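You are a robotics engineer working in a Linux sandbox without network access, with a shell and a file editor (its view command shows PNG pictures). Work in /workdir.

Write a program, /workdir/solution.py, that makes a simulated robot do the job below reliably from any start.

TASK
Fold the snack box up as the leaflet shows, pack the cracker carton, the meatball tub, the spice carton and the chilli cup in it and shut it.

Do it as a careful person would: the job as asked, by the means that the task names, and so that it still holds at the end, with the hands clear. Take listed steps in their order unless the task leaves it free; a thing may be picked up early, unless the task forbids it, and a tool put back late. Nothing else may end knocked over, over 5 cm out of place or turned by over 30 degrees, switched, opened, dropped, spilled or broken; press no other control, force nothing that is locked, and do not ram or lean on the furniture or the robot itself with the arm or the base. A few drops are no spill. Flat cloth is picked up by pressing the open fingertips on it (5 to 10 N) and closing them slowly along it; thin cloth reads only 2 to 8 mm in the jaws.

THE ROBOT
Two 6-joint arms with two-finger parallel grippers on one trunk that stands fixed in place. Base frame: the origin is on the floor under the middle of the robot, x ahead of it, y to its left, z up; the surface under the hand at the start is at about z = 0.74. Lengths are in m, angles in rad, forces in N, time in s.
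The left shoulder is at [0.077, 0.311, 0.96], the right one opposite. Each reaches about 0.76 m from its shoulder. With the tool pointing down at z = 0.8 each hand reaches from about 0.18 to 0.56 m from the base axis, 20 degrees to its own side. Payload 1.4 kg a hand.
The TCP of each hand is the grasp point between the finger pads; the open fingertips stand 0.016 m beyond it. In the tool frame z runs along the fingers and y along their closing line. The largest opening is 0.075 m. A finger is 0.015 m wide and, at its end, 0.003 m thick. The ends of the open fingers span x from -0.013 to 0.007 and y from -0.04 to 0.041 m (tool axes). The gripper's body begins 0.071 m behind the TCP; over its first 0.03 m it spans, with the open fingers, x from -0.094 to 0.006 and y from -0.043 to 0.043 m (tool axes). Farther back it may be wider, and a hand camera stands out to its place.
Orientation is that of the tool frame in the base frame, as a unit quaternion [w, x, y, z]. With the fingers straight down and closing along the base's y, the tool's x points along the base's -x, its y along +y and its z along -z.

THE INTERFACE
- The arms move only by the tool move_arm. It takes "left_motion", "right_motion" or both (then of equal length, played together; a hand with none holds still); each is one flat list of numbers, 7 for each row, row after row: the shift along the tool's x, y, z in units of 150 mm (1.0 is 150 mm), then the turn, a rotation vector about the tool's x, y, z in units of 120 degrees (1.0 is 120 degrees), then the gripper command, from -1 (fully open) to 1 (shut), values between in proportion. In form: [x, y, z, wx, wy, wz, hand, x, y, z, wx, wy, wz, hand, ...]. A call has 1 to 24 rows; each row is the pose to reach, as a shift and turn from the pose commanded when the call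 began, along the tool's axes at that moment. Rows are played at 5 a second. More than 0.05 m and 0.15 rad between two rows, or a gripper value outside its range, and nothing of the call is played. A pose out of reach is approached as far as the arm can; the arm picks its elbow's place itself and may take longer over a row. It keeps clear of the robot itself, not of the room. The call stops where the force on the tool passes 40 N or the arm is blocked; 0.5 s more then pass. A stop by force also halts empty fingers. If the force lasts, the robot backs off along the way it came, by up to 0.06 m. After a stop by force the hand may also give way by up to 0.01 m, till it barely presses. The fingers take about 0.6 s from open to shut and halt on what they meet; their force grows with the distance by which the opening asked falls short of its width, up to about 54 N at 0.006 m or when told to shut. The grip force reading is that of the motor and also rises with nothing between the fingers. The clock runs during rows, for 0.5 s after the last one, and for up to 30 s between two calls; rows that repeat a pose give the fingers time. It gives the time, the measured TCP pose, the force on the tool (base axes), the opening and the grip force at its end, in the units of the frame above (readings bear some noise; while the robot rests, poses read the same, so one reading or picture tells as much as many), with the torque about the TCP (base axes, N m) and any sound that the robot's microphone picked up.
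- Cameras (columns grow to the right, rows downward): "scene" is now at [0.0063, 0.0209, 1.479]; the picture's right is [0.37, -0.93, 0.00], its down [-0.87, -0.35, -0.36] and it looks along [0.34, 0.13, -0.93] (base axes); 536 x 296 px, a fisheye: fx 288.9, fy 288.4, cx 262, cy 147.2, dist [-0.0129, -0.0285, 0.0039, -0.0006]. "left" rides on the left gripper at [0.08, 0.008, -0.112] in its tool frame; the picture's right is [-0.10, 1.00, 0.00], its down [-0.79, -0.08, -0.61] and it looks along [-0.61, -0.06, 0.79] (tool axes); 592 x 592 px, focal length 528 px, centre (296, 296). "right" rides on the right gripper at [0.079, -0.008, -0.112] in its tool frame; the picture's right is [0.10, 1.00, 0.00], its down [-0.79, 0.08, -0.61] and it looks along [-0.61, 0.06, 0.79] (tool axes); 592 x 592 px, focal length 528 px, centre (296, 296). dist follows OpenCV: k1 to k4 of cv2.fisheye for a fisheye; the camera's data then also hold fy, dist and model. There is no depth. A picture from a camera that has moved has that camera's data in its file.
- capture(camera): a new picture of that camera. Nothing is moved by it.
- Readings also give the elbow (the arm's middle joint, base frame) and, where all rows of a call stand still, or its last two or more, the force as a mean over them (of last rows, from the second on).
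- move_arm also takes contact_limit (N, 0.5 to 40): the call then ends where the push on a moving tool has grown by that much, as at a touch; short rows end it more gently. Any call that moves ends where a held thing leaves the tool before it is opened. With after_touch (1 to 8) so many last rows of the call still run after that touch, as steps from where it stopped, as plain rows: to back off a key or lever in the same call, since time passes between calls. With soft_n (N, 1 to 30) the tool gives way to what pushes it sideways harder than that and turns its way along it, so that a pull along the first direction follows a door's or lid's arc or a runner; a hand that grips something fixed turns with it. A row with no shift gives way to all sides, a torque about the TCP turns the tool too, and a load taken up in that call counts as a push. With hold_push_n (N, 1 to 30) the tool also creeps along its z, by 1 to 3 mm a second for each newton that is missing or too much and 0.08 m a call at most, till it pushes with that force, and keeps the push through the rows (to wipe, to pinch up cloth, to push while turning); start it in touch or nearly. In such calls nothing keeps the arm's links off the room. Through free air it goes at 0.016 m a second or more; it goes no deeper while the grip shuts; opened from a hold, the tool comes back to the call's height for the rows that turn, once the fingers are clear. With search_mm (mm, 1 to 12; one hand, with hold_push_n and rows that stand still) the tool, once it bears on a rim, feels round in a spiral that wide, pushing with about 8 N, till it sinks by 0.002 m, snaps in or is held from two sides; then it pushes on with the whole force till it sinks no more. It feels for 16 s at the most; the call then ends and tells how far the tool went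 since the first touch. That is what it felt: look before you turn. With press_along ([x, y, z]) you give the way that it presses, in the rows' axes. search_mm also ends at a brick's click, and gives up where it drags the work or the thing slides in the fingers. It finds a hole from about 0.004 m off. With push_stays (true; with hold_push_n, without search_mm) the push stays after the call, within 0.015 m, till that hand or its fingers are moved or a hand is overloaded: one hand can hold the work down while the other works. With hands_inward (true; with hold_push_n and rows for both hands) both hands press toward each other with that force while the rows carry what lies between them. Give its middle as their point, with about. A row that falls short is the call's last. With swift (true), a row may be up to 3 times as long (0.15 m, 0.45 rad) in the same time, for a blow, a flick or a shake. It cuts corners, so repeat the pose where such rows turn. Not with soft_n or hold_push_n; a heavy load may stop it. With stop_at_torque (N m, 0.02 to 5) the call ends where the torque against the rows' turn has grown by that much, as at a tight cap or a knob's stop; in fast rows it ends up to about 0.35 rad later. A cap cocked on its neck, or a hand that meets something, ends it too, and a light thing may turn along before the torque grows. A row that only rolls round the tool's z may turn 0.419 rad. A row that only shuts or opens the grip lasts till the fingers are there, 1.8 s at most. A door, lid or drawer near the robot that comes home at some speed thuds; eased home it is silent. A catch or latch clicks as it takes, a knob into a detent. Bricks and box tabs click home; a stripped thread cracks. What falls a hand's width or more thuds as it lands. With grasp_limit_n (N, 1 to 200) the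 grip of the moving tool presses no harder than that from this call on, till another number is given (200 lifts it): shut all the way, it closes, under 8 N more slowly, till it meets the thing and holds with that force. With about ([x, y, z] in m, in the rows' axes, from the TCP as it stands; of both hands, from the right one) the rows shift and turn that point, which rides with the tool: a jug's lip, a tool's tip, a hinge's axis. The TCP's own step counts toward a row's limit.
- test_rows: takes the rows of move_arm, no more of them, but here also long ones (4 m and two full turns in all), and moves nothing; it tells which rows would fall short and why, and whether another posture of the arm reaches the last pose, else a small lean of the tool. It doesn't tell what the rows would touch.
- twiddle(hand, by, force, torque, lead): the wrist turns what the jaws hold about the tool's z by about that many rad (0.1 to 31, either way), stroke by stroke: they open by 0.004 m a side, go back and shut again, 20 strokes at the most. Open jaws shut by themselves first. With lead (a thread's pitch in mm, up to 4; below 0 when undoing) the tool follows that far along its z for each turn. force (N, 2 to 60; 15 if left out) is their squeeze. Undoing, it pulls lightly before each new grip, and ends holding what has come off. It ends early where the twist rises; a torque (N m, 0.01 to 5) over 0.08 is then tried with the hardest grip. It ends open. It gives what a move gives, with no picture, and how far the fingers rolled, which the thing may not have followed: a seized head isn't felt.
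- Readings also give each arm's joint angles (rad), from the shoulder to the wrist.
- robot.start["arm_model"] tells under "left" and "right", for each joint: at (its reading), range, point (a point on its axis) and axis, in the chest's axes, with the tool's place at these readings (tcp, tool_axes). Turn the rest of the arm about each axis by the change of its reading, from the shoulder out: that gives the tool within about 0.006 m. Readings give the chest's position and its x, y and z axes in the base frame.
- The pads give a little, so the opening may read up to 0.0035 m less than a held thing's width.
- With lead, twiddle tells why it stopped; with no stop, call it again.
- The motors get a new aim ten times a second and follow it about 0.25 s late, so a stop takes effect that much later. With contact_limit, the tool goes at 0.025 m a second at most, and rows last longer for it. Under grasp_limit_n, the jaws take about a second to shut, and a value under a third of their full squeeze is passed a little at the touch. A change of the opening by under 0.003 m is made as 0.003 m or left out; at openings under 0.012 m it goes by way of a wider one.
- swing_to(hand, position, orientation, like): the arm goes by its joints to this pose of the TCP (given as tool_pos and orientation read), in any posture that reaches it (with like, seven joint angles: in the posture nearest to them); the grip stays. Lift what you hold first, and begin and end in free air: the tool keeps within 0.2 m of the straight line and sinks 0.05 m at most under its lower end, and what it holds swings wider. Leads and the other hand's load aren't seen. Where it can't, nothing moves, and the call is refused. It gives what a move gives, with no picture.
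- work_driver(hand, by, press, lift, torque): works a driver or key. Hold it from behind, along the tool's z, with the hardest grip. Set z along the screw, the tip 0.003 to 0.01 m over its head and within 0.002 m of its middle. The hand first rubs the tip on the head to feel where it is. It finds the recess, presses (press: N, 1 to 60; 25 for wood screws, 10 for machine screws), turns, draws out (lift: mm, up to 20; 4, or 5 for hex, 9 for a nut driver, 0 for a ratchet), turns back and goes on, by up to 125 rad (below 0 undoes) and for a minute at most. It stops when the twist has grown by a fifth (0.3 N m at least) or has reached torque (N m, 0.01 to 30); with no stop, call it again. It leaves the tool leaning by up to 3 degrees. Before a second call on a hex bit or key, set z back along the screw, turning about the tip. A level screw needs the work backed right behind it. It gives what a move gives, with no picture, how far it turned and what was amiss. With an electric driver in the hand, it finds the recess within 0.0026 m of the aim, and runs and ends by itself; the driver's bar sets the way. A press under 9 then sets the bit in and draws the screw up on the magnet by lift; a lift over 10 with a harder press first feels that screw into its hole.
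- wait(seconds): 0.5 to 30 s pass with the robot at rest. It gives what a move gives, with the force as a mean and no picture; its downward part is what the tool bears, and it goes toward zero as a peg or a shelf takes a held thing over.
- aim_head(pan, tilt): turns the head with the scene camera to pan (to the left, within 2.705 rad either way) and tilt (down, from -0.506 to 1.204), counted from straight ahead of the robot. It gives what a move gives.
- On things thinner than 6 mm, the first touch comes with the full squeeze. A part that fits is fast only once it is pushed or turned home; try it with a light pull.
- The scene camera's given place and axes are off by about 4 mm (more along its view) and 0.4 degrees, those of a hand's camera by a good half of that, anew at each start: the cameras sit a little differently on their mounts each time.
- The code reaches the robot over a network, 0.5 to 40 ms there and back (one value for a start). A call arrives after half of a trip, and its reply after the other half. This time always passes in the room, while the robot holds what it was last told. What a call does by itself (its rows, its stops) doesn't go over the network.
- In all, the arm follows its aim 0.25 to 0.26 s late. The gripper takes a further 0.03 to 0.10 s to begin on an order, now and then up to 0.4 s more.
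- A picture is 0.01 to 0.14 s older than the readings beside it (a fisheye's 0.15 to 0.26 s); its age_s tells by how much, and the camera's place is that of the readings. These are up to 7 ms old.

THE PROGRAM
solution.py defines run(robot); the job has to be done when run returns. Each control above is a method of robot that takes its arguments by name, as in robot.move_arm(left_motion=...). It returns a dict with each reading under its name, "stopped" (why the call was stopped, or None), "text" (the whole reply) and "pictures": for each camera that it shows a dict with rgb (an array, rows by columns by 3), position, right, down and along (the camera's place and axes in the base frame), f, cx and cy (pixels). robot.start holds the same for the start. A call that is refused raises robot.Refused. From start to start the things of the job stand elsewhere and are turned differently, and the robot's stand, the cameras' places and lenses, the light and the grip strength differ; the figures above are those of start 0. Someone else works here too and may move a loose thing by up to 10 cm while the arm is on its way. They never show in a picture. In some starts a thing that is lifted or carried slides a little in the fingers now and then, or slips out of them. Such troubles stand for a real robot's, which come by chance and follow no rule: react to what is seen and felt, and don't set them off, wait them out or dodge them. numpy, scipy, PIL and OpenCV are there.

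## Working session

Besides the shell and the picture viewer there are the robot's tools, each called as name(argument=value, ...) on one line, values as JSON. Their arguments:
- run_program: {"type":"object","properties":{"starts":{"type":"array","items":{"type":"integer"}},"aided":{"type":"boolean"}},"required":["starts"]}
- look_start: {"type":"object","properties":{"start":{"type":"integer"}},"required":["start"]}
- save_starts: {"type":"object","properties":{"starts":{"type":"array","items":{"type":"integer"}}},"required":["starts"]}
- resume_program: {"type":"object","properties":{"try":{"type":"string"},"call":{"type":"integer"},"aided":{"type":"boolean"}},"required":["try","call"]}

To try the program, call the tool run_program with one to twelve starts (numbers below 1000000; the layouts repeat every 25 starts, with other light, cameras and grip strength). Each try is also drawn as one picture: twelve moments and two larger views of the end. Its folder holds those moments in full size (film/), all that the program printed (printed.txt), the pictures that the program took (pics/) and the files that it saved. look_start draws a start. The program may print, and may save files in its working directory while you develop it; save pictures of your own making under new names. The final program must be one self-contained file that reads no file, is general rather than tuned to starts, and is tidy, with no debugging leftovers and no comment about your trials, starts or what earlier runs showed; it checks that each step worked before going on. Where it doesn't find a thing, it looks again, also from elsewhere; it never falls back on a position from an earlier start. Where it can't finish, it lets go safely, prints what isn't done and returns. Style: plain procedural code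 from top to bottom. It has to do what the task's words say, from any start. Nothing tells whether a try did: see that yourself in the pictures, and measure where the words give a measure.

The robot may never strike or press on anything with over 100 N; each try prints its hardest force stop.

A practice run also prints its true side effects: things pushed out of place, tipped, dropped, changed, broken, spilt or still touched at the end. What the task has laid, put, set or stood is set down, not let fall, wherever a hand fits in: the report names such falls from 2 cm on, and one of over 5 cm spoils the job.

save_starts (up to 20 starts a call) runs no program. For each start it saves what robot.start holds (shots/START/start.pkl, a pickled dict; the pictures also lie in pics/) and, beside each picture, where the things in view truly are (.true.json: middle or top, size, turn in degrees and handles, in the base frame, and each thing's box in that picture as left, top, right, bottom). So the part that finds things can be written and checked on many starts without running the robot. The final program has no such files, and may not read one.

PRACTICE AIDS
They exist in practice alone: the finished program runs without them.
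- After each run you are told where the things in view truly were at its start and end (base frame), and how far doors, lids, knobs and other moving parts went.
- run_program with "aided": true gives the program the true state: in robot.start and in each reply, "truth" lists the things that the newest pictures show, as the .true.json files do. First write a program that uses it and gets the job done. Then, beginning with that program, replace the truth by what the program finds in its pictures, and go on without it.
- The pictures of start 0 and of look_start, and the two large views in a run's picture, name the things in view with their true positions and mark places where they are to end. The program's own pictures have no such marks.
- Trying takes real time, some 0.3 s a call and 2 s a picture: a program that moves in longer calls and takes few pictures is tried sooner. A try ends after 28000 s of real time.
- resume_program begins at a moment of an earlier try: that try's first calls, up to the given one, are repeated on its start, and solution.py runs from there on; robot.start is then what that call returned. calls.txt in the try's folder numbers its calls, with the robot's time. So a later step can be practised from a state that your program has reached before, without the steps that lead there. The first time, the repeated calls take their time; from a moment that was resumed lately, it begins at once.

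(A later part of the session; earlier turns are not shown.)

run_program(starts=[1000,1003,1010,1013,1014,1016,1017,1020,1021,1022,1023,1024], aided=true)

```text
start 1000: the program ran to its end; ended at 2602 s after 1137 calls; force stops 0; side effects: snack meatballs was dropped, not set down; meatball tub was let fall 5 cm into its place; picture: runs/130_start1000/film.png
truly, at the start (base frame, m): snack box middle [0.38, -0.217, 0.742], turned 157.0 degrees; cracker carton middle [0.412, 0.238, 0.761], turned 27.0 degrees; snack box inside top [0.379, -0.219, 0.743], turned 157.0 degrees; meatball tub middle [0.452, 0.028, 0.763], turned 27.0 degrees; spice carton middle [0.392, 0.144, 0.761], turned 27.0 degrees; chilli cup middle [0.489, 0.12, 0.761], turned 27.0 degrees; snack box right side middle [0.273, -0.172, 0.741], turned to 0.0 degrees (shut 90.0, open 0.0); snack box right front ear middle [0.315, -0.073, 0.741], turned to -0.0 degrees (shut 90.0, open 0.0); goods board middle [0.437, 0.133, 0.746], turned 27.0 degrees; snack box front wall middle [0.421, -0.119, 0.742], turned to 0.0 degrees (shut 90.0, open 0.0); snack box right back ear middle [0.232, -0.27, 0.741], turned to 0.0 degrees (shut 90.0, open 0.0); snack box wall top middle [0.432, -0.094, 0.742], turned to -0.0 degrees (shut 90.0, open 0.0); snack box inner wall middle [0.443, -0.068, 0.741], turned to -0.0 degrees (shut 90.0, open 0.0); snack box back wall middle [0.339, -0.315, 0.742], turned to -0.0 degrees (shut 90.0, open 0.0); snack box left side middle [0.487, -0.263, 0.742], turned to -0.0 degrees (shut 90.0, open 0.0); snack box left front ear middle [0.529, -0.163, 0.742], turned to -0.0 degrees (shut 90.0, open 0.0)
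truly, at the end (base frame, m): snack box middle [0.376, -0.174, 0.741], turned -179.0 degrees; cracker carton middle [0.337, -0.21, 0.755], turned 91.0 degrees; snack box inside top [0.376, -0.176, 0.743], turned -179.0 degrees; meatball tub middle [0.438, -0.06, 0.759], turned 40.0 degrees; spice carton middle [0.392, 0.144, 0.76], turned 27.0 degrees; chilli cup middle [0.488, 0.12, 0.761], turned 27.0 degrees; snack box wall top middle [0.376, -0.096, 0.791], turned to 82.0 degrees (shut 90.0, open 0.0); snack box front wall middle [0.376, -0.092, 0.766], turned to 89.5 degrees (shut 90.0, open 0.0); snack box inner wall middle [0.376, -0.1, 0.767], turned to 97.1 degrees (shut 90.0, open 0.0); goods board middle [0.437, 0.133, 0.746], turned 27.0 degrees; snack box left side middle [0.468, -0.174, 0.766], turned to 90.4 degrees (shut 90.0, open 0.0); snack box right side middle [0.284, -0.175, 0.766], turned to 88.8 degrees (shut 90.0, open 0.0); snack box left back ear middle [0.441, -0.251, 0.766], turned to 91.5 degrees (shut 90.0, open 0.0); snack box right back ear middle [0.313, -0.253, 0.767], turned to 90.7 degrees (shut 90.0, open 0.0); snack box lid flap middle [0.378, -0.347, 0.924], turned to 56.1 degrees (shut 90.0, open 0.0); snack box left lid wing middle [0.465, -0.311, 0.847], turned to 88.6 degrees (shut 90.0, open 0.0)
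truly, parts that move: snack box right side turns from 90 (shut) to 0 (open) degrees: 0 at the start, 0 to 144.1 on the way, 88.8 at the end; snack box right front ear turns from 90 (shut) to 0 (open) degrees: -0 at the start, -14.9 to 114.8 on the way, 89.6 at the end; snack box front wall turns from 90 (shut) to 0 (open) degrees: 0 at the start, -1.8 to 90.9 on the way, 89.5 at the end; snack box right back ear turns from 90 (shut) to 0 (open) degrees: 0 at the start, -15 to 172 on the way, 90.7 at the end; snack box wall top turns from 90 (shut) to 0 (open) degrees: -0 at the start, -0.3 to 97 on the way, 82 at the end; snack box inner wall turns from 90 (shut) to 0 (open) degrees: -0 at the start, -0 to 106.1 on the way, 97.1 at the end; snack box back wall turns from 90 (shut) to 0 (open) degrees: -0 at the start, -2.7 to 71 on the way, 30 at the end; snack box left side turns from 90 (shut) to 0 (open) degrees: -0 at the start, -0.2 to 142.6 on the way, 90.4 at the end

start 1003: the program ran to its end; ended at 3280 s after 1410 calls; force stops 0; side effects: none; picture: runs/130_start1003/film.png
truly, at the start (base frame, m): snack box middle [0.348, -0.163, 0.741], turned -177.0 degrees; cracker carton middle [0.586, 0.137, 0.761], turned -99.0 degrees; snack box inside top [0.348, -0.165, 0.743], turned -177.0 degrees; meatball tub middle [0.393, 0.229, 0.762], turned -99.0 degrees; spice carton middle [0.521, 0.208, 0.76], turned -99.0 degrees; chilli cup middle [0.445, 0.144, 0.761], turned -99.0 degrees; snack box front wall middle [0.343, -0.057, 0.741], turned to -0.0 degrees (shut 90.0, open 0.0); snack box wall top middle [0.342, -0.029, 0.741], turned to -0.0 degrees (shut 90.0, open 0.0); snack box right front ear middle [0.227,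 -0.062, 0.741], turned to -0.0 degrees (shut 90.0, open 0.0); goods board middle [0.486, 0.178, 0.746], turned -99.0 degrees; snack box right side middle [0.232, -0.169, 0.741], turned to 0.0 degrees (shut 90.0, open 0.0); snack box inner wall middle [0.341, -0.002, 0.741], turned to -0.0 degrees (shut 90.0, open 0.0); snack box left front ear middle [0.459, -0.05, 0.741], turned to -0.0 degrees (shut 90.0, open 0.0); snack box left side middle [0.464, -0.158, 0.741], turned to 0.0 degrees (shut 90.0, open 0.0); snack box back wall middle [0.354, -0.269, 0.741], turned to -0.0 degrees (shut 90.0, open 0.0); snack box right back ear middle [0.238, -0.275, 0.741], turned to 0.0 degrees (shut 90.0, open 0.0)
truly, at the end (base frame, m): snack box middle [0.372, -0.16, 0.741], turned -177.0 degrees; cracker carton middle [0.334, -0.192, 0.755], turned 94.0 degrees; snack box inside top [0.373, -0.162, 0.743], turned -177.0 degrees; meatball tub middle [0.307, -0.107, 0.769], turned -32.0 degrees; spice carton middle [0.521, 0.208, 0.76], turned -99.0 degrees; chilli cup middle [0.445, 0.144, 0.761], turned -99.0 degrees; snack box lid flap middle [0.381, -0.333, 0.924], turned to 58.2 degrees (shut 90.0, open 0.0); snack box right lid wing middle [0.293, -0.302, 0.848], turned to 91.8 degrees (shut 90.0, open 0.0); snack box lid middle [0.38, -0.314, 0.837], turned to 34.9 degrees (shut 90.0, open 0.0); snack box left lid wing middle [0.466, -0.294, 0.848], turned to 91.7 degrees (shut 90.0, open 0.0)
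truly, parts that move: snack box front wall turns from 90 (shut) to 0 (open) degrees: -0 at the start, -0.8 to 90.9 on the way, 89.4 at the end; snack box wall top turns from 90 (shut) to 0 (open) degrees: -0 at the start, -0.1 to 97.2 on the way, 85.3 at the end; snack box right front ear turns from 90 (shut) to 0 (open) degrees: -0 at the start, -18 to 114.7 on the way, 89.6 at the end; snack box right side turns from 90 (shut) to 0 (open) degrees: 0 at the start, 0 to 145.3 on the way, 88.9 at the end; snack box inner wall turns from 90 (shut) to 0 (open) degrees: -0 at the start, -0 to 108.8 on the way, 93.9 at the end; snack box left front ear turns from 90 (shut) to 0 (open) degrees: -0 at the start, -12.6 to 115.9 on the way, 89.6 at the end; snack box left side turns from 90 (shut) to 0 (open) degrees: 0 at the start, 0 to 143.1 on the way, 89.1 at the end; snack box back wall turns from 90 (shut) to 0 (open) degrees: -0 at the start, -2.5 to 71.4 on the way, 31.4 at the end

start 1010: the program ran to its end; ended at 3090 s after 1346 calls; force stops 0; side effects: snack crackers was dropped, not set down; cracker carton was let fall 6 cm into its place; picture: runs/130_start1010/film.png
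truly, at the start (base frame, m): snack box middle [0.435, -0.17, 0.741], turned 175.0 degrees; cracker carton middle [0.682, 0.206, 0.761], turned -81.0 degrees; snack box inside top [0.434, -0.172, 0.743], turned 175.0 degrees; meatball tub middle [0.47, 0.232, 0.762], turned -81.0 degrees; spice carton middle [0.598, 0.253, 0.76], turned -81.0 degrees; chilli cup middle [0.547, 0.168, 0.761], turned -81.0 degrees; snack box right side middle [0.319, -0.159, 0.741], turned to 0.0 degrees (shut 90.0, open 0.0); snack box right front ear middle [0.329, -0.053, 0.741], turned to -0.0 degrees (shut 90.0, open 0.0); snack box front wall middle [0.444, -0.064, 0.741], turned to -0.0 degrees (shut 90.0, open 0.0); snack box wall top middle [0.447, -0.037, 0.741], turned to -0.0 degrees (shut 90.0, open 0.0); snack box right back ear middle [0.309, -0.265, 0.741], turned to 0.0 degrees (shut 90.0, open 0.0); snack box inner wall middle [0.449, -0.009, 0.741], turned to 0.0 degrees (shut 90.0, open 0.0); snack box back wall middle [0.425, -0.276, 0.741], turned to -0.0 degrees (shut 90.0, open 0.0); snack box left side middle [0.55, -0.181, 0.741], turned to 0.0 degrees (shut 90.0, open 0.0); snack box left front ear middle [0.56, -0.074, 0.741], turned to -0.0 degrees (shut 90.0, open 0.0); snack box right lid wing middle [0.31, -0.37, 0.741], turned to 0.0 degrees (shut 90.0, open 0.0)
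truly, at the end (base frame, m): snack box middle [0.374, -0.155, 0.741], turned -176.0 degrees; cracker carton middle [0.328, -0.187, 0.755], turned -176.0 degrees; snack box inside top [0.375, -0.157, 0.743], turned -176.0 degrees; meatball tub middle [0.413, -0.19, 0.756], turned -130.0 degrees; spice carton middle [0.413, -0.131, 0.754], turned -175.0 degrees; chilli cup middle [0.332, -0.132, 0.755], turned -82.0 degrees; snack box right back ear middle [0.316, -0.238, 0.766], turned to 89.5 degrees (shut 90.0, open 0.0)
truly, parts that move: snack box right side turns from 90 (shut) to 0 (open) degrees: 0 at the start, 0 to 141.1 on the way, 89.7 at the end; snack box right front ear turns from 90 (shut) to 0 (open) degrees: -0 at the start, -8.9 to 115.5 on the way, 89.6 at the end; snack box front wall turns from 90 (shut) to 0 (open) degrees: -0 at the start, -2 to 90.8 on the way, 89.4 at the end; snack box wall top turns from 90 (shut) to 0 (open) degrees: -0 at the start, -0.4 to 97.4 on the way, 87.8 at the end; snack box right back ear turns from 90 (shut) to 0 (open) degrees: 0 at the start, -9.1 to 172 on the way, 89.5 at the end; snack box inner wall turns from 90 (shut) to 0 (open) degrees: 0 at the start, -0.3 to 108.4 on the way, 91.4 at the end; snack box back wall turns from 90 (shut) to 0 (open) degrees: -0 at the start, -2.3 to 90.5 on the way, 87.6 at the end; snack box left side turns from 90 (shut) to 0 (open) degrees: 0 at the start, 0 to 143.9 on the way, 89.7 at the end

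start 1013: the program ran to its end; ended at 2552 s after 1163 calls; force stops 0; side effects: snack chilli was dropped, not set down; chilli cup was let fall 6 cm into its place; picture: runs/130_start1013/film.png
truly, at the start (base frame, m): snack box middle [0.393, -0.144, 0.741], turned -154.0 degrees; cracker carton middle [0.358, 0.18, 0.761], turned 125.0 degrees; meatball tub middle [0.56, 0.249, 0.762], turned 125.0 degrees; spice carton middle [0.454, 0.174, 0.76], turned 125.0 degrees; chilli cup middle [0.464, 0.273, 0.761], turned 125.0 degrees; snack box wall top middle [0.333, -0.024, 0.741], turned to -0.0 degrees (shut 90.0, open 0.0); snack box inner wall middle [0.321, 0.001, 0.741], turned to 0.0 degrees (shut 90.0, open 0.0); snack box right front ear middle [0.241, -0.099, 0.741], turned to -0.0 degrees (shut 90.0, open 0.0); snack box front wall middle [0.346, -0.049, 0.741], turned to -0.0 degrees (shut 90.0, open 0.0); snack box right side middle [0.288, -0.195, 0.741], turned to 0.0 degrees (shut 90.0, open 0.0); snack box left front ear middle [0.449, 0.004, 0.741], turned to -0.0 degrees (shut 90.0, open 0.0); snack box left side middle [0.497, -0.093, 0.741], turned to 0.0 degrees (shut 90.0, open 0.0); snack box right back ear middle [0.335, -0.29, 0.741], turned to 0.0 degrees (shut 90.0, open 0.0); snack box back wall middle [0.439, -0.239, 0.741], turned to -0.0 degrees (shut 90.0, open 0.0); snack box left back ear middle [0.543, -0.188, 0.741], turned to 0.0 degrees (shut 90.0, open 0.0); goods board middle [0.458, 0.22, 0.746], turned 125.0 degrees
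truly, at the end (base frame, m): snack box middle [0.377, -0.163, 0.741], turned -176.0 degrees; cracker carton middle [0.343, -0.196, 0.755], turned 91.0 degrees; snack box inside top [0.377, -0.164, 0.743], turned -176.0 degrees; meatball tub middle [0.417, -0.199, 0.756], turned -100.0 degrees; spice carton middle [0.415, -0.135, 0.754], turned 5.0 degrees; chilli cup middle [0.333, -0.135, 0.755], turned 29.0 degrees; goods board middle [0.458, 0.22, 0.746], turned 125.0 degrees; snack box right back ear middle [0.319, -0.245, 0.766], turned to 89.6 degrees (shut 90.0, open 0.0)
truly, parts that move: snack box wall top turns from 90 (shut) to 0 (open) degrees: -0 at the start, -0.1 to 96.5 on the way, 82.9 at the end; snack box inner wall turns from 90 (shut) to 0 (open) degrees: 0 at the start, 0 to 108.7 on the way, 96.2 at the end; snack box right front ear turns from 90 (shut) to 0 (open) degrees: -0 at the start, -15 to 114.3 on the way, 89.6 at the end; snack box front wall turns from 90 (shut) to 0 (open) degrees: -0 at the start, -1.5 to 91 on the way, 89.5 at the end; snack box right side turns from 90 (shut) to 0 (open) degrees: 0 at the start, 0 to 144.1 on the way, 89.7 at the end; snack box left front ear turns from 90 (shut) to 0 (open) degrees: -0 at the start, -11.2 to 115.9 on the way, 89.6 at the end; snack box left side turns from 90 (shut) to 0 (open) degrees: 0 at the start, 0 to 142.4 on the way, 90 at the end; snack box right back ear turns from 90 (shut) to 0 (open) degrees: 0 at the start, -15.2 to 172 on the way, 89.6 at the end

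start 1014: the program ran to its end; ended at 2444 s after 1108 calls; force stops 0; side effects: none; picture: runs/130_start1014/film.png
truly, at the start (base frame, m): snack box middle [0.461, -0.065, 0.742], turned -166.0 degrees; cracker carton middle [0.386, 0.268, 0.761], turned 76.0 degrees; snack box inside top [0.461, -0.066, 0.743], turned -166.0 degrees; meatball tub middle [0.57, 0.159, 0.763], turned 76.0 degrees; spice carton middle [0.444, 0.191, 0.761], turned 76.0 degrees; chilli cup middle [0.526, 0.247, 0.761], turned 76.0 degrees; snack box right side middle [0.348, -0.092, 0.742], turned to -0.0 degrees (shut 90.0, open 0.0); snack box right front ear middle [0.322, 0.012, 0.742], turned to -0.0 degrees (shut 90.0, open 0.0); snack box right back ear middle [0.373, -0.195, 0.742], turned to 0.0 degrees (shut 90.0, open 0.0); goods board middle [0.482, 0.217, 0.746], turned 76.0 degrees; snack box inner wall middle [0.422, 0.092, 0.742], turned to -0.0 degrees (shut 90.0, open 0.0); snack box front wall middle [0.435, 0.039, 0.742], turned to -0.0 degrees (shut 90.0, open 0.0); snack box wall top middle [0.429, 0.066, 0.742], turned to -0.0 degrees (shut 90.0, open 0.0); snack box back wall middle [0.486, -0.168, 0.742], turned to 0.0 degrees (shut 90.0, open 0.0); snack box right lid wing middle [0.408, -0.294, 0.742], turned to -0.0 degrees (shut 90.0, open 0.0); snack box left front ear middle [0.548, 0.067, 0.742], turned to 0.0 degrees (shut 90.0, open 0.0)
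truly, at the end (base frame, m): snack box middle [0.371, -0.144, 0.741], turned -177.0 degrees; cracker carton middle [0.335, -0.185, 0.755], turned 93.0 degrees; snack box inside top [0.371, -0.146, 0.743], turned -177.0 degrees; meatball tub middle [0.412, -0.182, 0.756], turned -29.0 degrees; spice carton middle [0.41, -0.117, 0.754], turned -86.0 degrees; chilli cup middle [0.333, -0.117, 0.755], turned 29.0 degrees; snack box right back ear middle [0.311, -0.226, 0.766], turned to 89.6 degrees (shut 90.0, open 0.0)
truly, parts that move: snack box right side turns from 90 (shut) to 0 (open) degrees: -0 at the start, -0 to 142 on the way, 89.7 at the end; snack box right front ear turns from 90 (shut) to 0 (open) degrees: -0 at the start, -10.9 to 115.3 on the way, 89.6 at the end; snack box right back ear turns from 90 (shut) to 0 (open) degrees: 0 at the start, -11.1 to 172 on the way, 89.6 at the end; snack box inner wall turns from 90 (shut) to 0 (open) degrees: -0 at the start, -0 to 106.7 on the way, 94.3 at the end; snack box front wall turns from 90 (shut) to 0 (open) degrees: -0 at the start, -1.2 to 90.9 on the way, 89.4 at the end; snack box wall top turns from 90 (shut) to 0 (open) degrees: -0 at the start, -0.1 to 97.3 on the way, 84.9 at the end; snack box back wall turns from 90 (shut) to 0 (open) degrees: 0 at the start, -1.9 to 90.5 on the way, 87.6 at the end; snack box right lid wing turns from 90 (shut) to 0 (open) degrees: -0 at the start, -0.9 to 172 on the way, 89.5 at the end

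start 1016: the program ran to its end; ended at 2558 s after 1136 calls; force stops 0; side effects: none; picture: runs/130_start1016/film.png
truly, at the start (base frame, m): snack box middle [0.37, -0.137, 0.741], turned 173.0 degrees; cracker carton middle [0.556, 0.17, 0.761], turned -83.0 degrees; snack box inside top [0.369, -0.139, 0.743], turned 173.0 degrees; meatball tub middle [0.346, 0.206, 0.762], turned -83.0 degrees; spice carton middle [0.475, 0.221, 0.76], turned -83.0 degrees; chilli cup middle [0.419, 0.139, 0.761], turned -83.0 degrees; snack box front wall middle [0.382, -0.032, 0.741], turned to -0.0 degrees (shut 90.0, open 0.0); snack box right side middle [0.254, -0.124, 0.741], turned to -0.0 degrees (shut 90.0, open 0.0); snack box right front ear middle [0.267, -0.017, 0.741], turned to -0.0 degrees (shut 90.0, open 0.0); snack box wall top middle [0.385, -0.004, 0.741], turned to -0.0 degrees (shut 90.0, open 0.0); snack box inner wall middle [0.388, 0.023, 0.741], turned to -0.0 degrees (shut 90.0, open 0.0); snack box back wall middle [0.357, -0.243, 0.741], turned to -0.0 degrees (shut 90.0, open 0.0); snack box right back ear middle [0.242, -0.229, 0.741], turned to 0.0 degrees (shut 90.0, open 0.0); snack box left side middle [0.485, -0.151, 0.741], turned to 0.0 degrees (shut 90.0, open 0.0); snack box left front ear middle [0.497, -0.044, 0.741], turned to -0.0 degrees (shut 90.0, open 0.0); snack box left back ear middle [0.473, -0.256, 0.741], turned to 0.0 degrees (shut 90.0, open 0.0)
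truly, at the end (base frame, m): snack box middle [0.382, -0.154, 0.741], turned -177.0 degrees; cracker carton middle [0.345, -0.191, 0.755], turned 94.0 degrees; snack box inside top [0.382, -0.155, 0.743], turned -177.0 degrees; meatball tub middle [0.424, -0.194, 0.756], turned -95.0 degrees; spice carton middle [0.422, -0.126, 0.754], turned -176.0 degrees; chilli cup middle [0.345, -0.129, 0.755], turned -156.0 degrees; snack box right back ear middle [0.322, -0.236, 0.766], turned to 89.5 degrees (shut 90.0, open 0.0); goods board middle [0.449, 0.182, 0.746], turned -83.0 degrees
truly, parts that move: snack box front wall turns from 90 (shut) to 0 (open) degrees: -0 at the start, -1.3 to 90.7 on the way, 89.4 at the end; snack box right side turns from 90 (shut) to 0 (open) degrees: -0 at the start, -0 to 144 on the way, 89.7 at the end; snack box right front ear turns from 90 (shut) to 0 (open) degrees: -0 at the start, -14.8 to 115.1 on the way, 89.6 at the end; snack box wall top turns from 90 (shut) to 0 (open) degrees: -0 at the start, -0.1 to 97.2 on the way, 84.4 at the end; snack box inner wall turns from 90 (shut) to 0 (open) degrees: -0 at the start, -0 to 110.7 on the way, 94.7 at the end; snack box back wall turns from 90 (shut) to 0 (open) degrees: -0 at the start, -2.3 to 90.5 on the way, 87.6 at the end; snack box right back ear turns from 90 (shut) to 0 (open) degrees: 0 at the start, -15 to 172 on the way, 89.5 at the end; snack box left side turns from 90 (shut) to 0 (open) degrees: 0 at the start, 0 to 142.6 on the way, 89.7 at the end

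start 1017: the program ran to its end; ended at 3040 s after 1332 calls; force stops 0; side effects: chilli cup was let fall 4 cm into its place; picture: runs/130_start1017/film.png
truly, at the start (base frame, m): snack box middle [0.393, -0.135, 0.741], turned 160.0 degrees; cracker carton middle [0.394, 0.13, 0.761], turned 150.0 degrees; snack box inside top [0.392, -0.137, 0.743], turned 160.0 degrees; meatball tub middle [0.547, 0.278, 0.762], turned 150.0 degrees; spice carton middle [0.483, 0.165, 0.76], turned 150.0 degrees; chilli cup middle [0.45, 0.259, 0.761], turned 150.0 degrees; snack box right side middle [0.284, -0.095, 0.741], turned to -0.0 degrees (shut 90.0, open 0.0); snack box right front ear middle [0.321, 0.006, 0.741], turned to -0.0 degrees (shut 90.0, open 0.0); snack box right back ear middle [0.248, -0.194, 0.741], turned to 0.0 degrees (shut 90.0, open 0.0); snack box front wall middle [0.429, -0.035, 0.741], turned to -0.0 degrees (shut 90.0, open 0.0); snack box wall top middle [0.439, -0.009, 0.741], turned to -0.0 degrees (shut 90.0, open 0.0); snack box back wall middle [0.356, -0.235, 0.741], turned to -0.0 degrees (shut 90.0, open 0.0); snack box inner wall middle [0.448, 0.017, 0.741], turned to -0.0 degrees (shut 90.0, open 0.0); snack box right lid wing middle [0.221, -0.296, 0.741], turned to 0.0 degrees (shut 90.0, open 0.0); snack box left side middle [0.502, -0.175, 0.741], turned to 0.0 degrees (shut 90.0, open 0.0); snack box left front ear middle [0.539, -0.074, 0.741], turned to -0.0 degrees (shut 90.0, open 0.0)
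truly, at the end (base frame, m): snack box middle [0.37, -0.153, 0.741], turned -176.0 degrees; cracker carton middle [0.332, -0.195, 0.755], turned -84.0 degrees; snack box inside top [0.37, -0.155, 0.743], turned -176.0 degrees; meatball tub middle [0.405, -0.187, 0.756], turned 76.0 degrees; spice carton middle [0.409, -0.13, 0.754], turned 95.0 degrees; chilli cup middle [0.331, -0.13, 0.755], turned -116.0 degrees; goods board middle [0.467, 0.209, 0.746], turned 150.0 degrees; snack box right back ear middle [0.312, -0.236, 0.766], turned to 89.5 degrees (shut 90.0, open 0.0)
truly, parts that move: snack box right side turns from 90 (shut) to 0 (open) degrees: -0 at the start, -0 to 141 on the way, 89.7 at the end; snack box right front ear turns from 90 (shut) to 0 (open) degrees: -0 at the start, -8.8 to 115.5 on the way, 89.6 at the end; snack box right back ear turns from 90 (shut) to 0 (open) degrees: 0 at the start, -8.9 to 172 on the way, 89.5 at the end; snack box front wall turns from 90 (shut) to 0 (open) degrees: -0 at the start, -1.6 to 91 on the way, 89.4 at the end; snack box wall top turns from 90 (shut) to 0 (open) degrees: -0 at the start, -0.2 to 96.9 on the way, 87.7 at the end; snack box back wall turns from 90 (shut) to 0 (open) degrees: -0 at the start, -2.1 to 90.5 on the way, 87.6 at the end; snack box inner wall turns from 90 (shut) to 0 (open) degrees: -0 at the start, -0 to 108.7 on the way, 91.4 at the end; snack box right lid wing turns from 90 (shut) to 0 (open) degrees: 0 at the start, -0.6 to 169.9 on the way, 89.2 at the end

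start 1020: the program ran to its end; ended at 3059 s after 1371 calls; force stops 0; side effects: none; picture: runs/130_start1020/film.png
truly, at the start (base frame, m): snack box middle [0.371, -0.254, 0.741], turned -177.0 degrees; cracker carton middle [0.391, 0.023, 0.761], turned 166.0 degrees; snack box inside top [0.371, -0.256, 0.743], turned -177.0 degrees; meatball tub middle [0.5, 0.207, 0.762], turned 166.0 degrees; spice carton middle [0.468, 0.081, 0.76], turned 166.0 degrees; chilli cup middle [0.411, 0.163, 0.761], turned 166.0 degrees; snack box front wall middle [0.365, -0.148, 0.741], turned to -0.0 degrees (shut 90.0, open 0.0); snack box wall top middle [0.363, -0.12, 0.741], turned to -0.0 degrees (shut 90.0, open 0.0); snack box right side middle [0.255, -0.26, 0.741], turned to -0.0 degrees (shut 90.0, open 0.0); snack box right front ear middle [0.249, -0.153, 0.741], turned to -0.0 degrees (shut 90.0, open 0.0); snack box inner wall middle [0.362, -0.093, 0.741], turned to 0.0 degrees (shut 90.0, open 0.0); snack box left side middle [0.487, -0.248, 0.741], turned to 0.0 degrees (shut 90.0, open 0.0); snack box back wall middle [0.376, -0.36, 0.741], turned to -0.0 degrees (shut 90.0, open 0.0); snack box left front ear middle [0.481, -0.14, 0.741], turned to -0.0 degrees (shut 90.0, open 0.0); snack box right back ear middle [0.26, -0.366, 0.741], turned to 0.0 degrees (shut 90.0, open 0.0); snack box left back ear middle [0.492, -0.353, 0.741], turned to 0.0 degrees (shut 90.0, open 0.0)
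truly, at the end (base frame, m): snack box middle [0.377, -0.156, 0.741], turned -176.0 degrees; cracker carton middle [0.34, -0.189, 0.755], turned 94.0 degrees; snack box inside top [0.377, -0.157, 0.743], turned -176.0 degrees; meatball tub middle [0.418, -0.192, 0.756], turned 18.0 degrees; spice carton middle [0.415, -0.131, 0.754], turned 7.0 degrees; chilli cup middle [0.339, -0.133, 0.755], turned 167.0 degrees; snack box right back ear middle [0.318, -0.238, 0.766], turned to 89.4 degrees (shut 90.0, open 0.0)
truly, parts that move: snack box front wall turns from 90 (shut) to 0 (open) degrees: -0 at the start, -1.5 to 92 on the way, 89.4 at the end; snack box wall top turns from 90 (shut) to 0 (open) degrees: -0 at the start, -0.1 to 97.1 on the way, 89.3 at the end; snack box right side turns from 90 (shut) to 0 (open) degrees: -0 at the start, -0 to 143.3 on the way, 89.7 at the end; snack box right front ear turns from 90 (shut) to 0 (open) degrees: -0 at the start, -13.5 to 114.8 on the way, 89.6 at the end; snack box inner wall turns from 90 (shut) to 0 (open) degrees: 0 at the start, 0 to 106.2 on the way, 89.8 at the end; snack box left side turns from 90 (shut) to 0 (open) degrees: 0 at the start, 0 to 143 on the way, 89.7 at the end; snack box back wall turns from 90 (shut) to 0 (open) degrees: -0 at the start, -2.4 to 90.6 on the way, 87.6 at the end; snack box left front ear turns from 90 (shut) to 0 (open) degrees: -0 at the start, -12.5 to 115.5 on the way, 89.6 at the end

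start 1021: the program ran to its end; ended at 3103 s after 1314 calls; force stops 0; side effects: none; picture: runs/130_start1021/film.png
truly, at the start (base frame, m): snack box middle [0.438, -0.221, 0.741], turned 169.0 degrees; cracker carton middle [0.441, 0.057, 0.761], turned -162.0 degrees; snack box inside top [0.438, -0.223, 0.743], turned 169.0 degrees; meatball tub middle [0.434, 0.27, 0.762], turned -162.0 degrees; spice carton middle [0.475, 0.147, 0.76], turned -162.0 degrees; chilli cup middle [0.383, 0.185, 0.761], turned -162.0 degrees; snack box right side middle [0.325, -0.198, 0.741], turned to -0.0 degrees (shut 90.0, open 0.0); snack box right front ear middle [0.346, -0.093, 0.741], turned to -0.0 degrees (shut 90.0, open 0.0); snack box right back ear middle [0.304, -0.302, 0.741], turned to 0.0 degrees (shut 90.0, open 0.0); snack box front wall middle [0.46, -0.117, 0.741], turned to -0.0 degrees (shut 90.0, open 0.0); snack box wall top middle [0.465, -0.09, 0.741], turned to -0.0 degrees (shut 90.0, open 0.0); snack box inner wall middle [0.47, -0.063, 0.741], turned to 0.0 degrees (shut 90.0, open 0.0); snack box back wall middle [0.417, -0.325, 0.741], turned to -0.0 degrees (shut 90.0, open 0.0); snack box right lid wing middle [0.293, -0.406, 0.741], turned to 0.0 degrees (shut 90.0, open 0.0); snack box left side middle [0.552, -0.244, 0.741], turned to 0.0 degrees (shut 90.0, open 0.0); snack box left front ear middle [0.573, -0.139, 0.741], turned to -0.0 degrees (shut 90.0, open 0.0)
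truly, at the end (base frame, m): snack box middle [0.392, -0.189, 0.741], turned -178.0 degrees; cracker carton middle [0.35, -0.213, 0.755], turned -89.0 degrees; snack box inside top [0.392, -0.19, 0.743], turned -178.0 degrees; meatball tub middle [0.417, -0.135, 0.769], turned -179.0 degrees; spice carton middle [0.474, 0.147, 0.76], turned -162.0 degrees; chilli cup middle [0.393, 0.189, 0.761], turned -161.0 degrees; snack box lid flap middle [0.398, -0.369, 0.922], turned to 55.9 degrees (shut 90.0, open 0.0); snack box right lid wing middle [0.31, -0.333, 0.847], turned to 91.3 degrees (shut 90.0, open 0.0); snack box lid middle [0.397, -0.346, 0.836], turned to 33.1 degrees (shut 90.0, open 0.0); snack box left lid wing middle [0.483, -0.327, 0.847], turned to 91.5 degrees (shut 90.0, open 0.0); snack box right back ear middle [0.33, -0.268, 0.766], turned to 91.6 degrees (shut 90.0, open 0.0)
truly, parts that move: snack box right side turns from 90 (shut) to 0 (open) degrees: -0 at the start, -0 to 143.1 on the way, 89.1 at the end; snack box right front ear turns from 90 (shut) to 0 (open) degrees: -0 at the start, -13.1 to 115 on the way, 89.6 at the end; snack box right back ear turns from 90 (shut) to 0 (open) degrees: 0 at the start, -13.2 to 172 on the way, 91.6 at the end; snack box front wall turns from 90 (shut) to 0 (open) degrees: -0 at the start, -1.9 to 90.6 on the way, 89.4 at the end; snack box wall top turns from 90 (shut) to 0 (open) degrees: -0 at the start, -0.3 to 97.2 on the way, 86.6 at the end; snack box inner wall turns from 90 (shut) to 0 (open) degrees: 0 at the start, -0.1 to 109.2 on the way, 92.6 at the end; snack box back wall turns from 90 (shut) to 0 (open) degrees: -0 at the start, -2.3 to 72.1 on the way, 31 at the end; snack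 box right lid wing turns from 90 (shut) to 0 (open) degrees: 0 at the start, -1.5 to 172 on the way, 91.3 at the end

start 1022: the program ran to its end; ended at 3063 s after 1329 calls; force stops 0; side effects: snack crackers was dropped, not set down; cracker carton was let fall 6 cm into its place; picture: runs/130_start1022/film.png
truly, at the start (base frame, m): snack box middle [0.485, -0.117, 0.741], turned 167.0 degrees; cracker carton middle [0.507, 0.205, 0.761], turned 142.0 degrees; snack box inside top [0.485, -0.119, 0.743], turned 167.0 degrees; meatball tub middle [0.681, 0.329, 0.762], turned 142.0 degrees; spice carton middle [0.6, 0.227, 0.76], turned 142.0 degrees; chilli cup middle [0.582, 0.324, 0.761], turned 142.0 degrees; snack box right side middle [0.372, -0.091, 0.741], turned to 0.0 degrees (shut 90.0, open 0.0); snack box right back ear middle [0.349, -0.194, 0.741], turned to 0.0 degrees (shut 90.0, open 0.0); snack box right front ear middle [0.396, 0.014, 0.741], turned to -0.0 degrees (shut 90.0, open 0.0); snack box back wall middle [0.462, -0.22, 0.741], turned to -0.0 degrees (shut 90.0, open 0.0); snack box front wall middle [0.509, -0.013, 0.741], turned to -0.0 degrees (shut 90.0, open 0.0); snack box right lid wing middle [0.335, -0.298, 0.741], turned to 0.0 degrees (shut 90.0, open 0.0); snack box wall top middle [0.515, 0.014, 0.741], turned to -0.0 degrees (shut 90.0, open 0.0); snack box inner wall middle [0.522, 0.041, 0.741], turned to -0.0 degrees (shut 90.0, open 0.0); goods board middle [0.592, 0.272, 0.746], turned 142.0 degrees; snack box lid middle [0.439, -0.319, 0.741], turned to 0.0 degrees (shut 90.0, open 0.0)
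truly, at the end (base frame, m): snack box middle [0.374, -0.169, 0.741], turned 179.0 degrees; cracker carton middle [0.336, -0.203, 0.755], turned 89.0 degrees; snack box inside top [0.374, -0.171, 0.743], turned 179.0 degrees; meatball tub middle [0.411, -0.21, 0.756], turned -180.0 degrees; spice carton middle [0.416, -0.148, 0.754], turned -91.0 degrees; chilli cup middle [0.338, -0.138, 0.755], turned -150.0 degrees; snack box back wall middle [0.372, -0.252, 0.766], turned to 87.6 degrees (shut 90.0, open 0.0)
truly, parts that move: snack box right side turns from 90 (shut) to 0 (open) degrees: 0 at the start, 0 to 141 on the way, 90.6 at the end; snack box right back ear turns from 90 (shut) to 0 (open) degrees: 0 at the start, -9.1 to 172 on the way, 89.5 at the end; snack box right front ear turns from 90 (shut) to 0 (open) degrees: -0 at the start, -9 to 114.5 on the way, 89.6 at the end; snack box back wall turns from 90 (shut) to 0 (open) degrees: -0 at the start, -2.3 to 90.6 on the way, 87.6 at the end; snack box front wall turns from 90 (shut) to 0 (open) degrees: -0 at the start, -0.7 to 90.9 on the way, 89.4 at the end; snack box right lid wing turns from 90 (shut) to 0 (open) degrees: 0 at the start, -1.2 to 169.3 on the way, 88 at the end; snack box wall top turns from 90 (shut) to 0 (open) degrees: -0 at the start, -0.1 to 97.4 on the way, 93.2 at the end; snack box inner wall turns from 90 (shut) to 0 (open) degrees: -0 at the start, -0 to 109.1 on the way, 86 at the end

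start 1023: the program ran to its end; ended at 3007 s after 1313 calls; force stops 0; side effects: snack chilli was dropped, not set down; chilli cup was let fall 6 cm into its place; picture: runs/130_start1023/film.png
truly, at the start (base frame, m): snack box middle [0.412, -0.288, 0.741], turned 179.0 degrees; cracker carton middle [0.489, 0.187, 0.761], turned 2.0 degrees; snack box inside top [0.412, -0.289, 0.743], turned 179.0 degrees; meatball tub middle [0.436, -0.019, 0.762], turned 2.0 degrees; spice carton middle [0.432, 0.11, 0.76], turned 2.0 degrees; chilli cup middle [0.509, 0.048, 0.761], turned 2.0 degrees; snack box right front ear middle [0.299, -0.177, 0.741], turned to -0.0 degrees (shut 90.0, open 0.0); snack box wall top middle [0.416, -0.153, 0.741], turned to -0.0 degrees (shut 90.0, open 0.0); snack box front wall middle [0.415, -0.181, 0.741], turned to -0.0 degrees (shut 90.0, open 0.0); snack box inner wall middle [0.416, -0.126, 0.741], turned to 0.0 degrees (shut 90.0, open 0.0); snack box right side middle [0.296, -0.285, 0.741], turned to 0.0 degrees (shut 90.0, open 0.0); snack box left front ear middle [0.531, -0.183, 0.741], turned to -0.0 degrees (shut 90.0, open 0.0); snack box right back ear middle [0.294, -0.39, 0.741], turned to 0.0 degrees (shut 90.0, open 0.0); snack box back wall middle [0.41, -0.394, 0.741], turned to -0.0 degrees (shut 90.0, open 0.0); snack box left side middle [0.528, -0.29, 0.741], turned to 0.0 degrees (shut 90.0, open 0.0); goods board middle [0.468, 0.082, 0.746], turned 2.0 degrees
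truly, at the end (base frame, m): snack box middle [0.378, -0.173, 0.741], turned -177.0 degrees; cracker carton middle [0.343, -0.208, 0.755], turned -87.0 degrees; snack box inside top [0.378, -0.175, 0.743], turned -177.0 degrees; meatball tub middle [0.416, -0.209, 0.756], turned -2.0 degrees; spice carton middle [0.416, -0.152, 0.754], turned -88.0 degrees; chilli cup middle [0.431, -0.065, 0.769], turned -41.0 degrees; snack box wall top middle [0.374, -0.095, 0.791], turned to 84.4 degrees (shut 90.0, open 0.0); snack box front wall middle [0.374, -0.092, 0.766], turned to 89.4 degrees (shut 90.0, open 0.0); goods board middle [0.468, 0.082, 0.746], turned 2.0 degrees; snack box right side middle [0.286, -0.178, 0.766], turned to 89.0 degrees (shut 90.0, open 0.0); snack box left side middle [0.469, -0.169, 0.766], turned to 89.5 degrees (shut 90.0, open 0.0); snack box right back ear middle [0.317, -0.254, 0.766], turned to 90.7 degrees (shut 90.0, open 0.0); snack box left back ear middle [0.446, -0.248, 0.766], turned to 90.7 degrees (shut 90.0, open 0.0); snack box back wall middle [0.383, -0.275, 0.755], turned to 33.8 degrees (shut 90.0, open 0.0); snack box lid flap middle [0.386, -0.336, 0.929], turned to 55.9 degrees (shut 90.0, open 0.0); snack box right lid wing middle [0.298, -0.309, 0.85], turned to 91.5 degrees (shut 90.0, open 0.0)
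truly, parts that move: snack box right front ear turns from 90 (shut) to 0 (open) degrees: -0 at the start, -12.5 to 114.5 on the way, 89.6 at the end; snack box wall top turns from 90 (shut) to 0 (open) degrees: -0 at the start, -0.1 to 97.4 on the way, 84.4 at the end; snack box front wall turns from 90 (shut) to 0 (open) degrees: -0 at the start, -1.4 to 90.6 on the way, 89.4 at the end; snack box inner wall turns from 90 (shut) to 0 (open) degrees: 0 at the start, 0 to 105.4 on the way, 94.7 at the end; snack box right side turns from 90 (shut) to 0 (open) degrees: 0 at the start, 0 to 142.8 on the way, 89 at the end; snack box left front ear turns from 90 (shut) to 0 (open) degrees: -0 at the start, -12.1 to 115.8 on the way, 89.6 at the end; snack box right back ear turns from 90 (shut) to 0 (open) degrees: 0 at the start, -12.6 to 172 on the way, 90.7 at the end; snack box back wall turns from 90 (shut) to 0 (open) degrees: -0 at the start, -2.3 to 72.2 on the way, 33.8 at the end

start 1024: the program ran to its end; ended at 2588 s after 1152 calls; force stops 0; side effects: none; picture: runs/130_start1024/film.png
truly, at the start (base frame, m): snack box middle [0.42, -0.139, 0.741], turned -168.0 degrees; cracker carton middle [0.324, 0.212, 0.761], turned 93.0 degrees; snack box inside top [0.421, -0.141, 0.743], turned -168.0 degrees; meatball tub middle [0.531, 0.161, 0.762], turned 93.0 degrees; spice carton middle [0.402, 0.155, 0.76], turned 93.0 degrees; chilli cup middle [0.463, 0.233, 0.761], turned 93.0 degrees; snack box right front ear middle [0.284, -0.059, 0.741], turned to -0.0 degrees (shut 90.0, open 0.0); goods board middle [0.43, 0.192, 0.746], turned 93.0 degrees; snack box right side middle [0.307, -0.164, 0.741], turned to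 0.0 degrees (shut 90.0, open 0.0); snack box front wall middle [0.398, -0.035, 0.741], turned to -0.0 degrees (shut 90.0, open 0.0); snack box wall top middle [0.392, -0.008, 0.741], turned to -0.0 degrees (shut 90.0, open 0.0); snack box inner wall middle [0.386, 0.019, 0.741], turned to 0.0 degrees (shut 90.0, open 0.0); snack box right back ear middle [0.329, -0.267, 0.741], turned to 0.0 degrees (shut 90.0, open 0.0); snack box back wall middle [0.443, -0.243, 0.741], turned to -0.0 degrees (shut 90.0, open 0.0); snack box left front ear middle [0.511, -0.01, 0.741], turned to -0.0 degrees (shut 90.0, open 0.0); snack box left side middle [0.534, -0.115, 0.741], turned to 0.0 degrees (shut 90.0, open 0.0)
truly, at the end (base frame, m): snack box middle [0.374, -0.15, 0.741], turned -176.0 degrees; cracker carton middle [0.337, -0.186, 0.755], turned -86.0 degrees; snack box inside top [0.374, -0.151, 0.743], turned -176.0 degrees; meatball tub middle [0.413, -0.188, 0.756], turned -60.0 degrees; spice carton middle [0.413, -0.126, 0.754], turned 4.0 degrees; chilli cup middle [0.333, -0.124, 0.755], turned 42.0 degrees; goods board middle [0.43, 0.192, 0.746], turned 93.0 degrees; snack box right back ear middle [0.315, -0.232, 0.766], turned to 89.6 degrees (shut 90.0, open 0.0)
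truly, parts that move: snack box right front ear turns from 90 (shut) to 0 (open) degrees: -0 at the start, -10.7 to 107.6 on the way, 89.6 at the end; snack box right side turns from 90 (shut) to 0 (open) degrees: 0 at the start, 0 to 142 on the way, 89.7 at the end; snack box front wall turns from 90 (shut) to 0 (open) degrees: -0 at the start, -1.4 to 91 on the way, 89.5 at the end; snack box wall top turns from 90 (shut) to 0 (open) degrees: -0 at the start, -0.1 to 97.1 on the way, 82.7 at the end; snack box inner wall turns from 90 (shut) to 0 (open) degrees: 0 at the start, 0 to 109.2 on the way, 96.4 at the end; snack box right back ear turns from 90 (shut) to 0 (open) degrees: 0 at the start, -10.8 to 172 on the way, 89.6 at the end; snack box back wall turns from 90 (shut) to 0 (open) degrees: -0 at the start, -2.1 to 90.5 on the way, 87.6 at the end; snack box left front ear turns from 90 (shut) to 0 (open) degrees: -0 at the start, -11.8 to 116.1 on the way, 89.6 at the end
```

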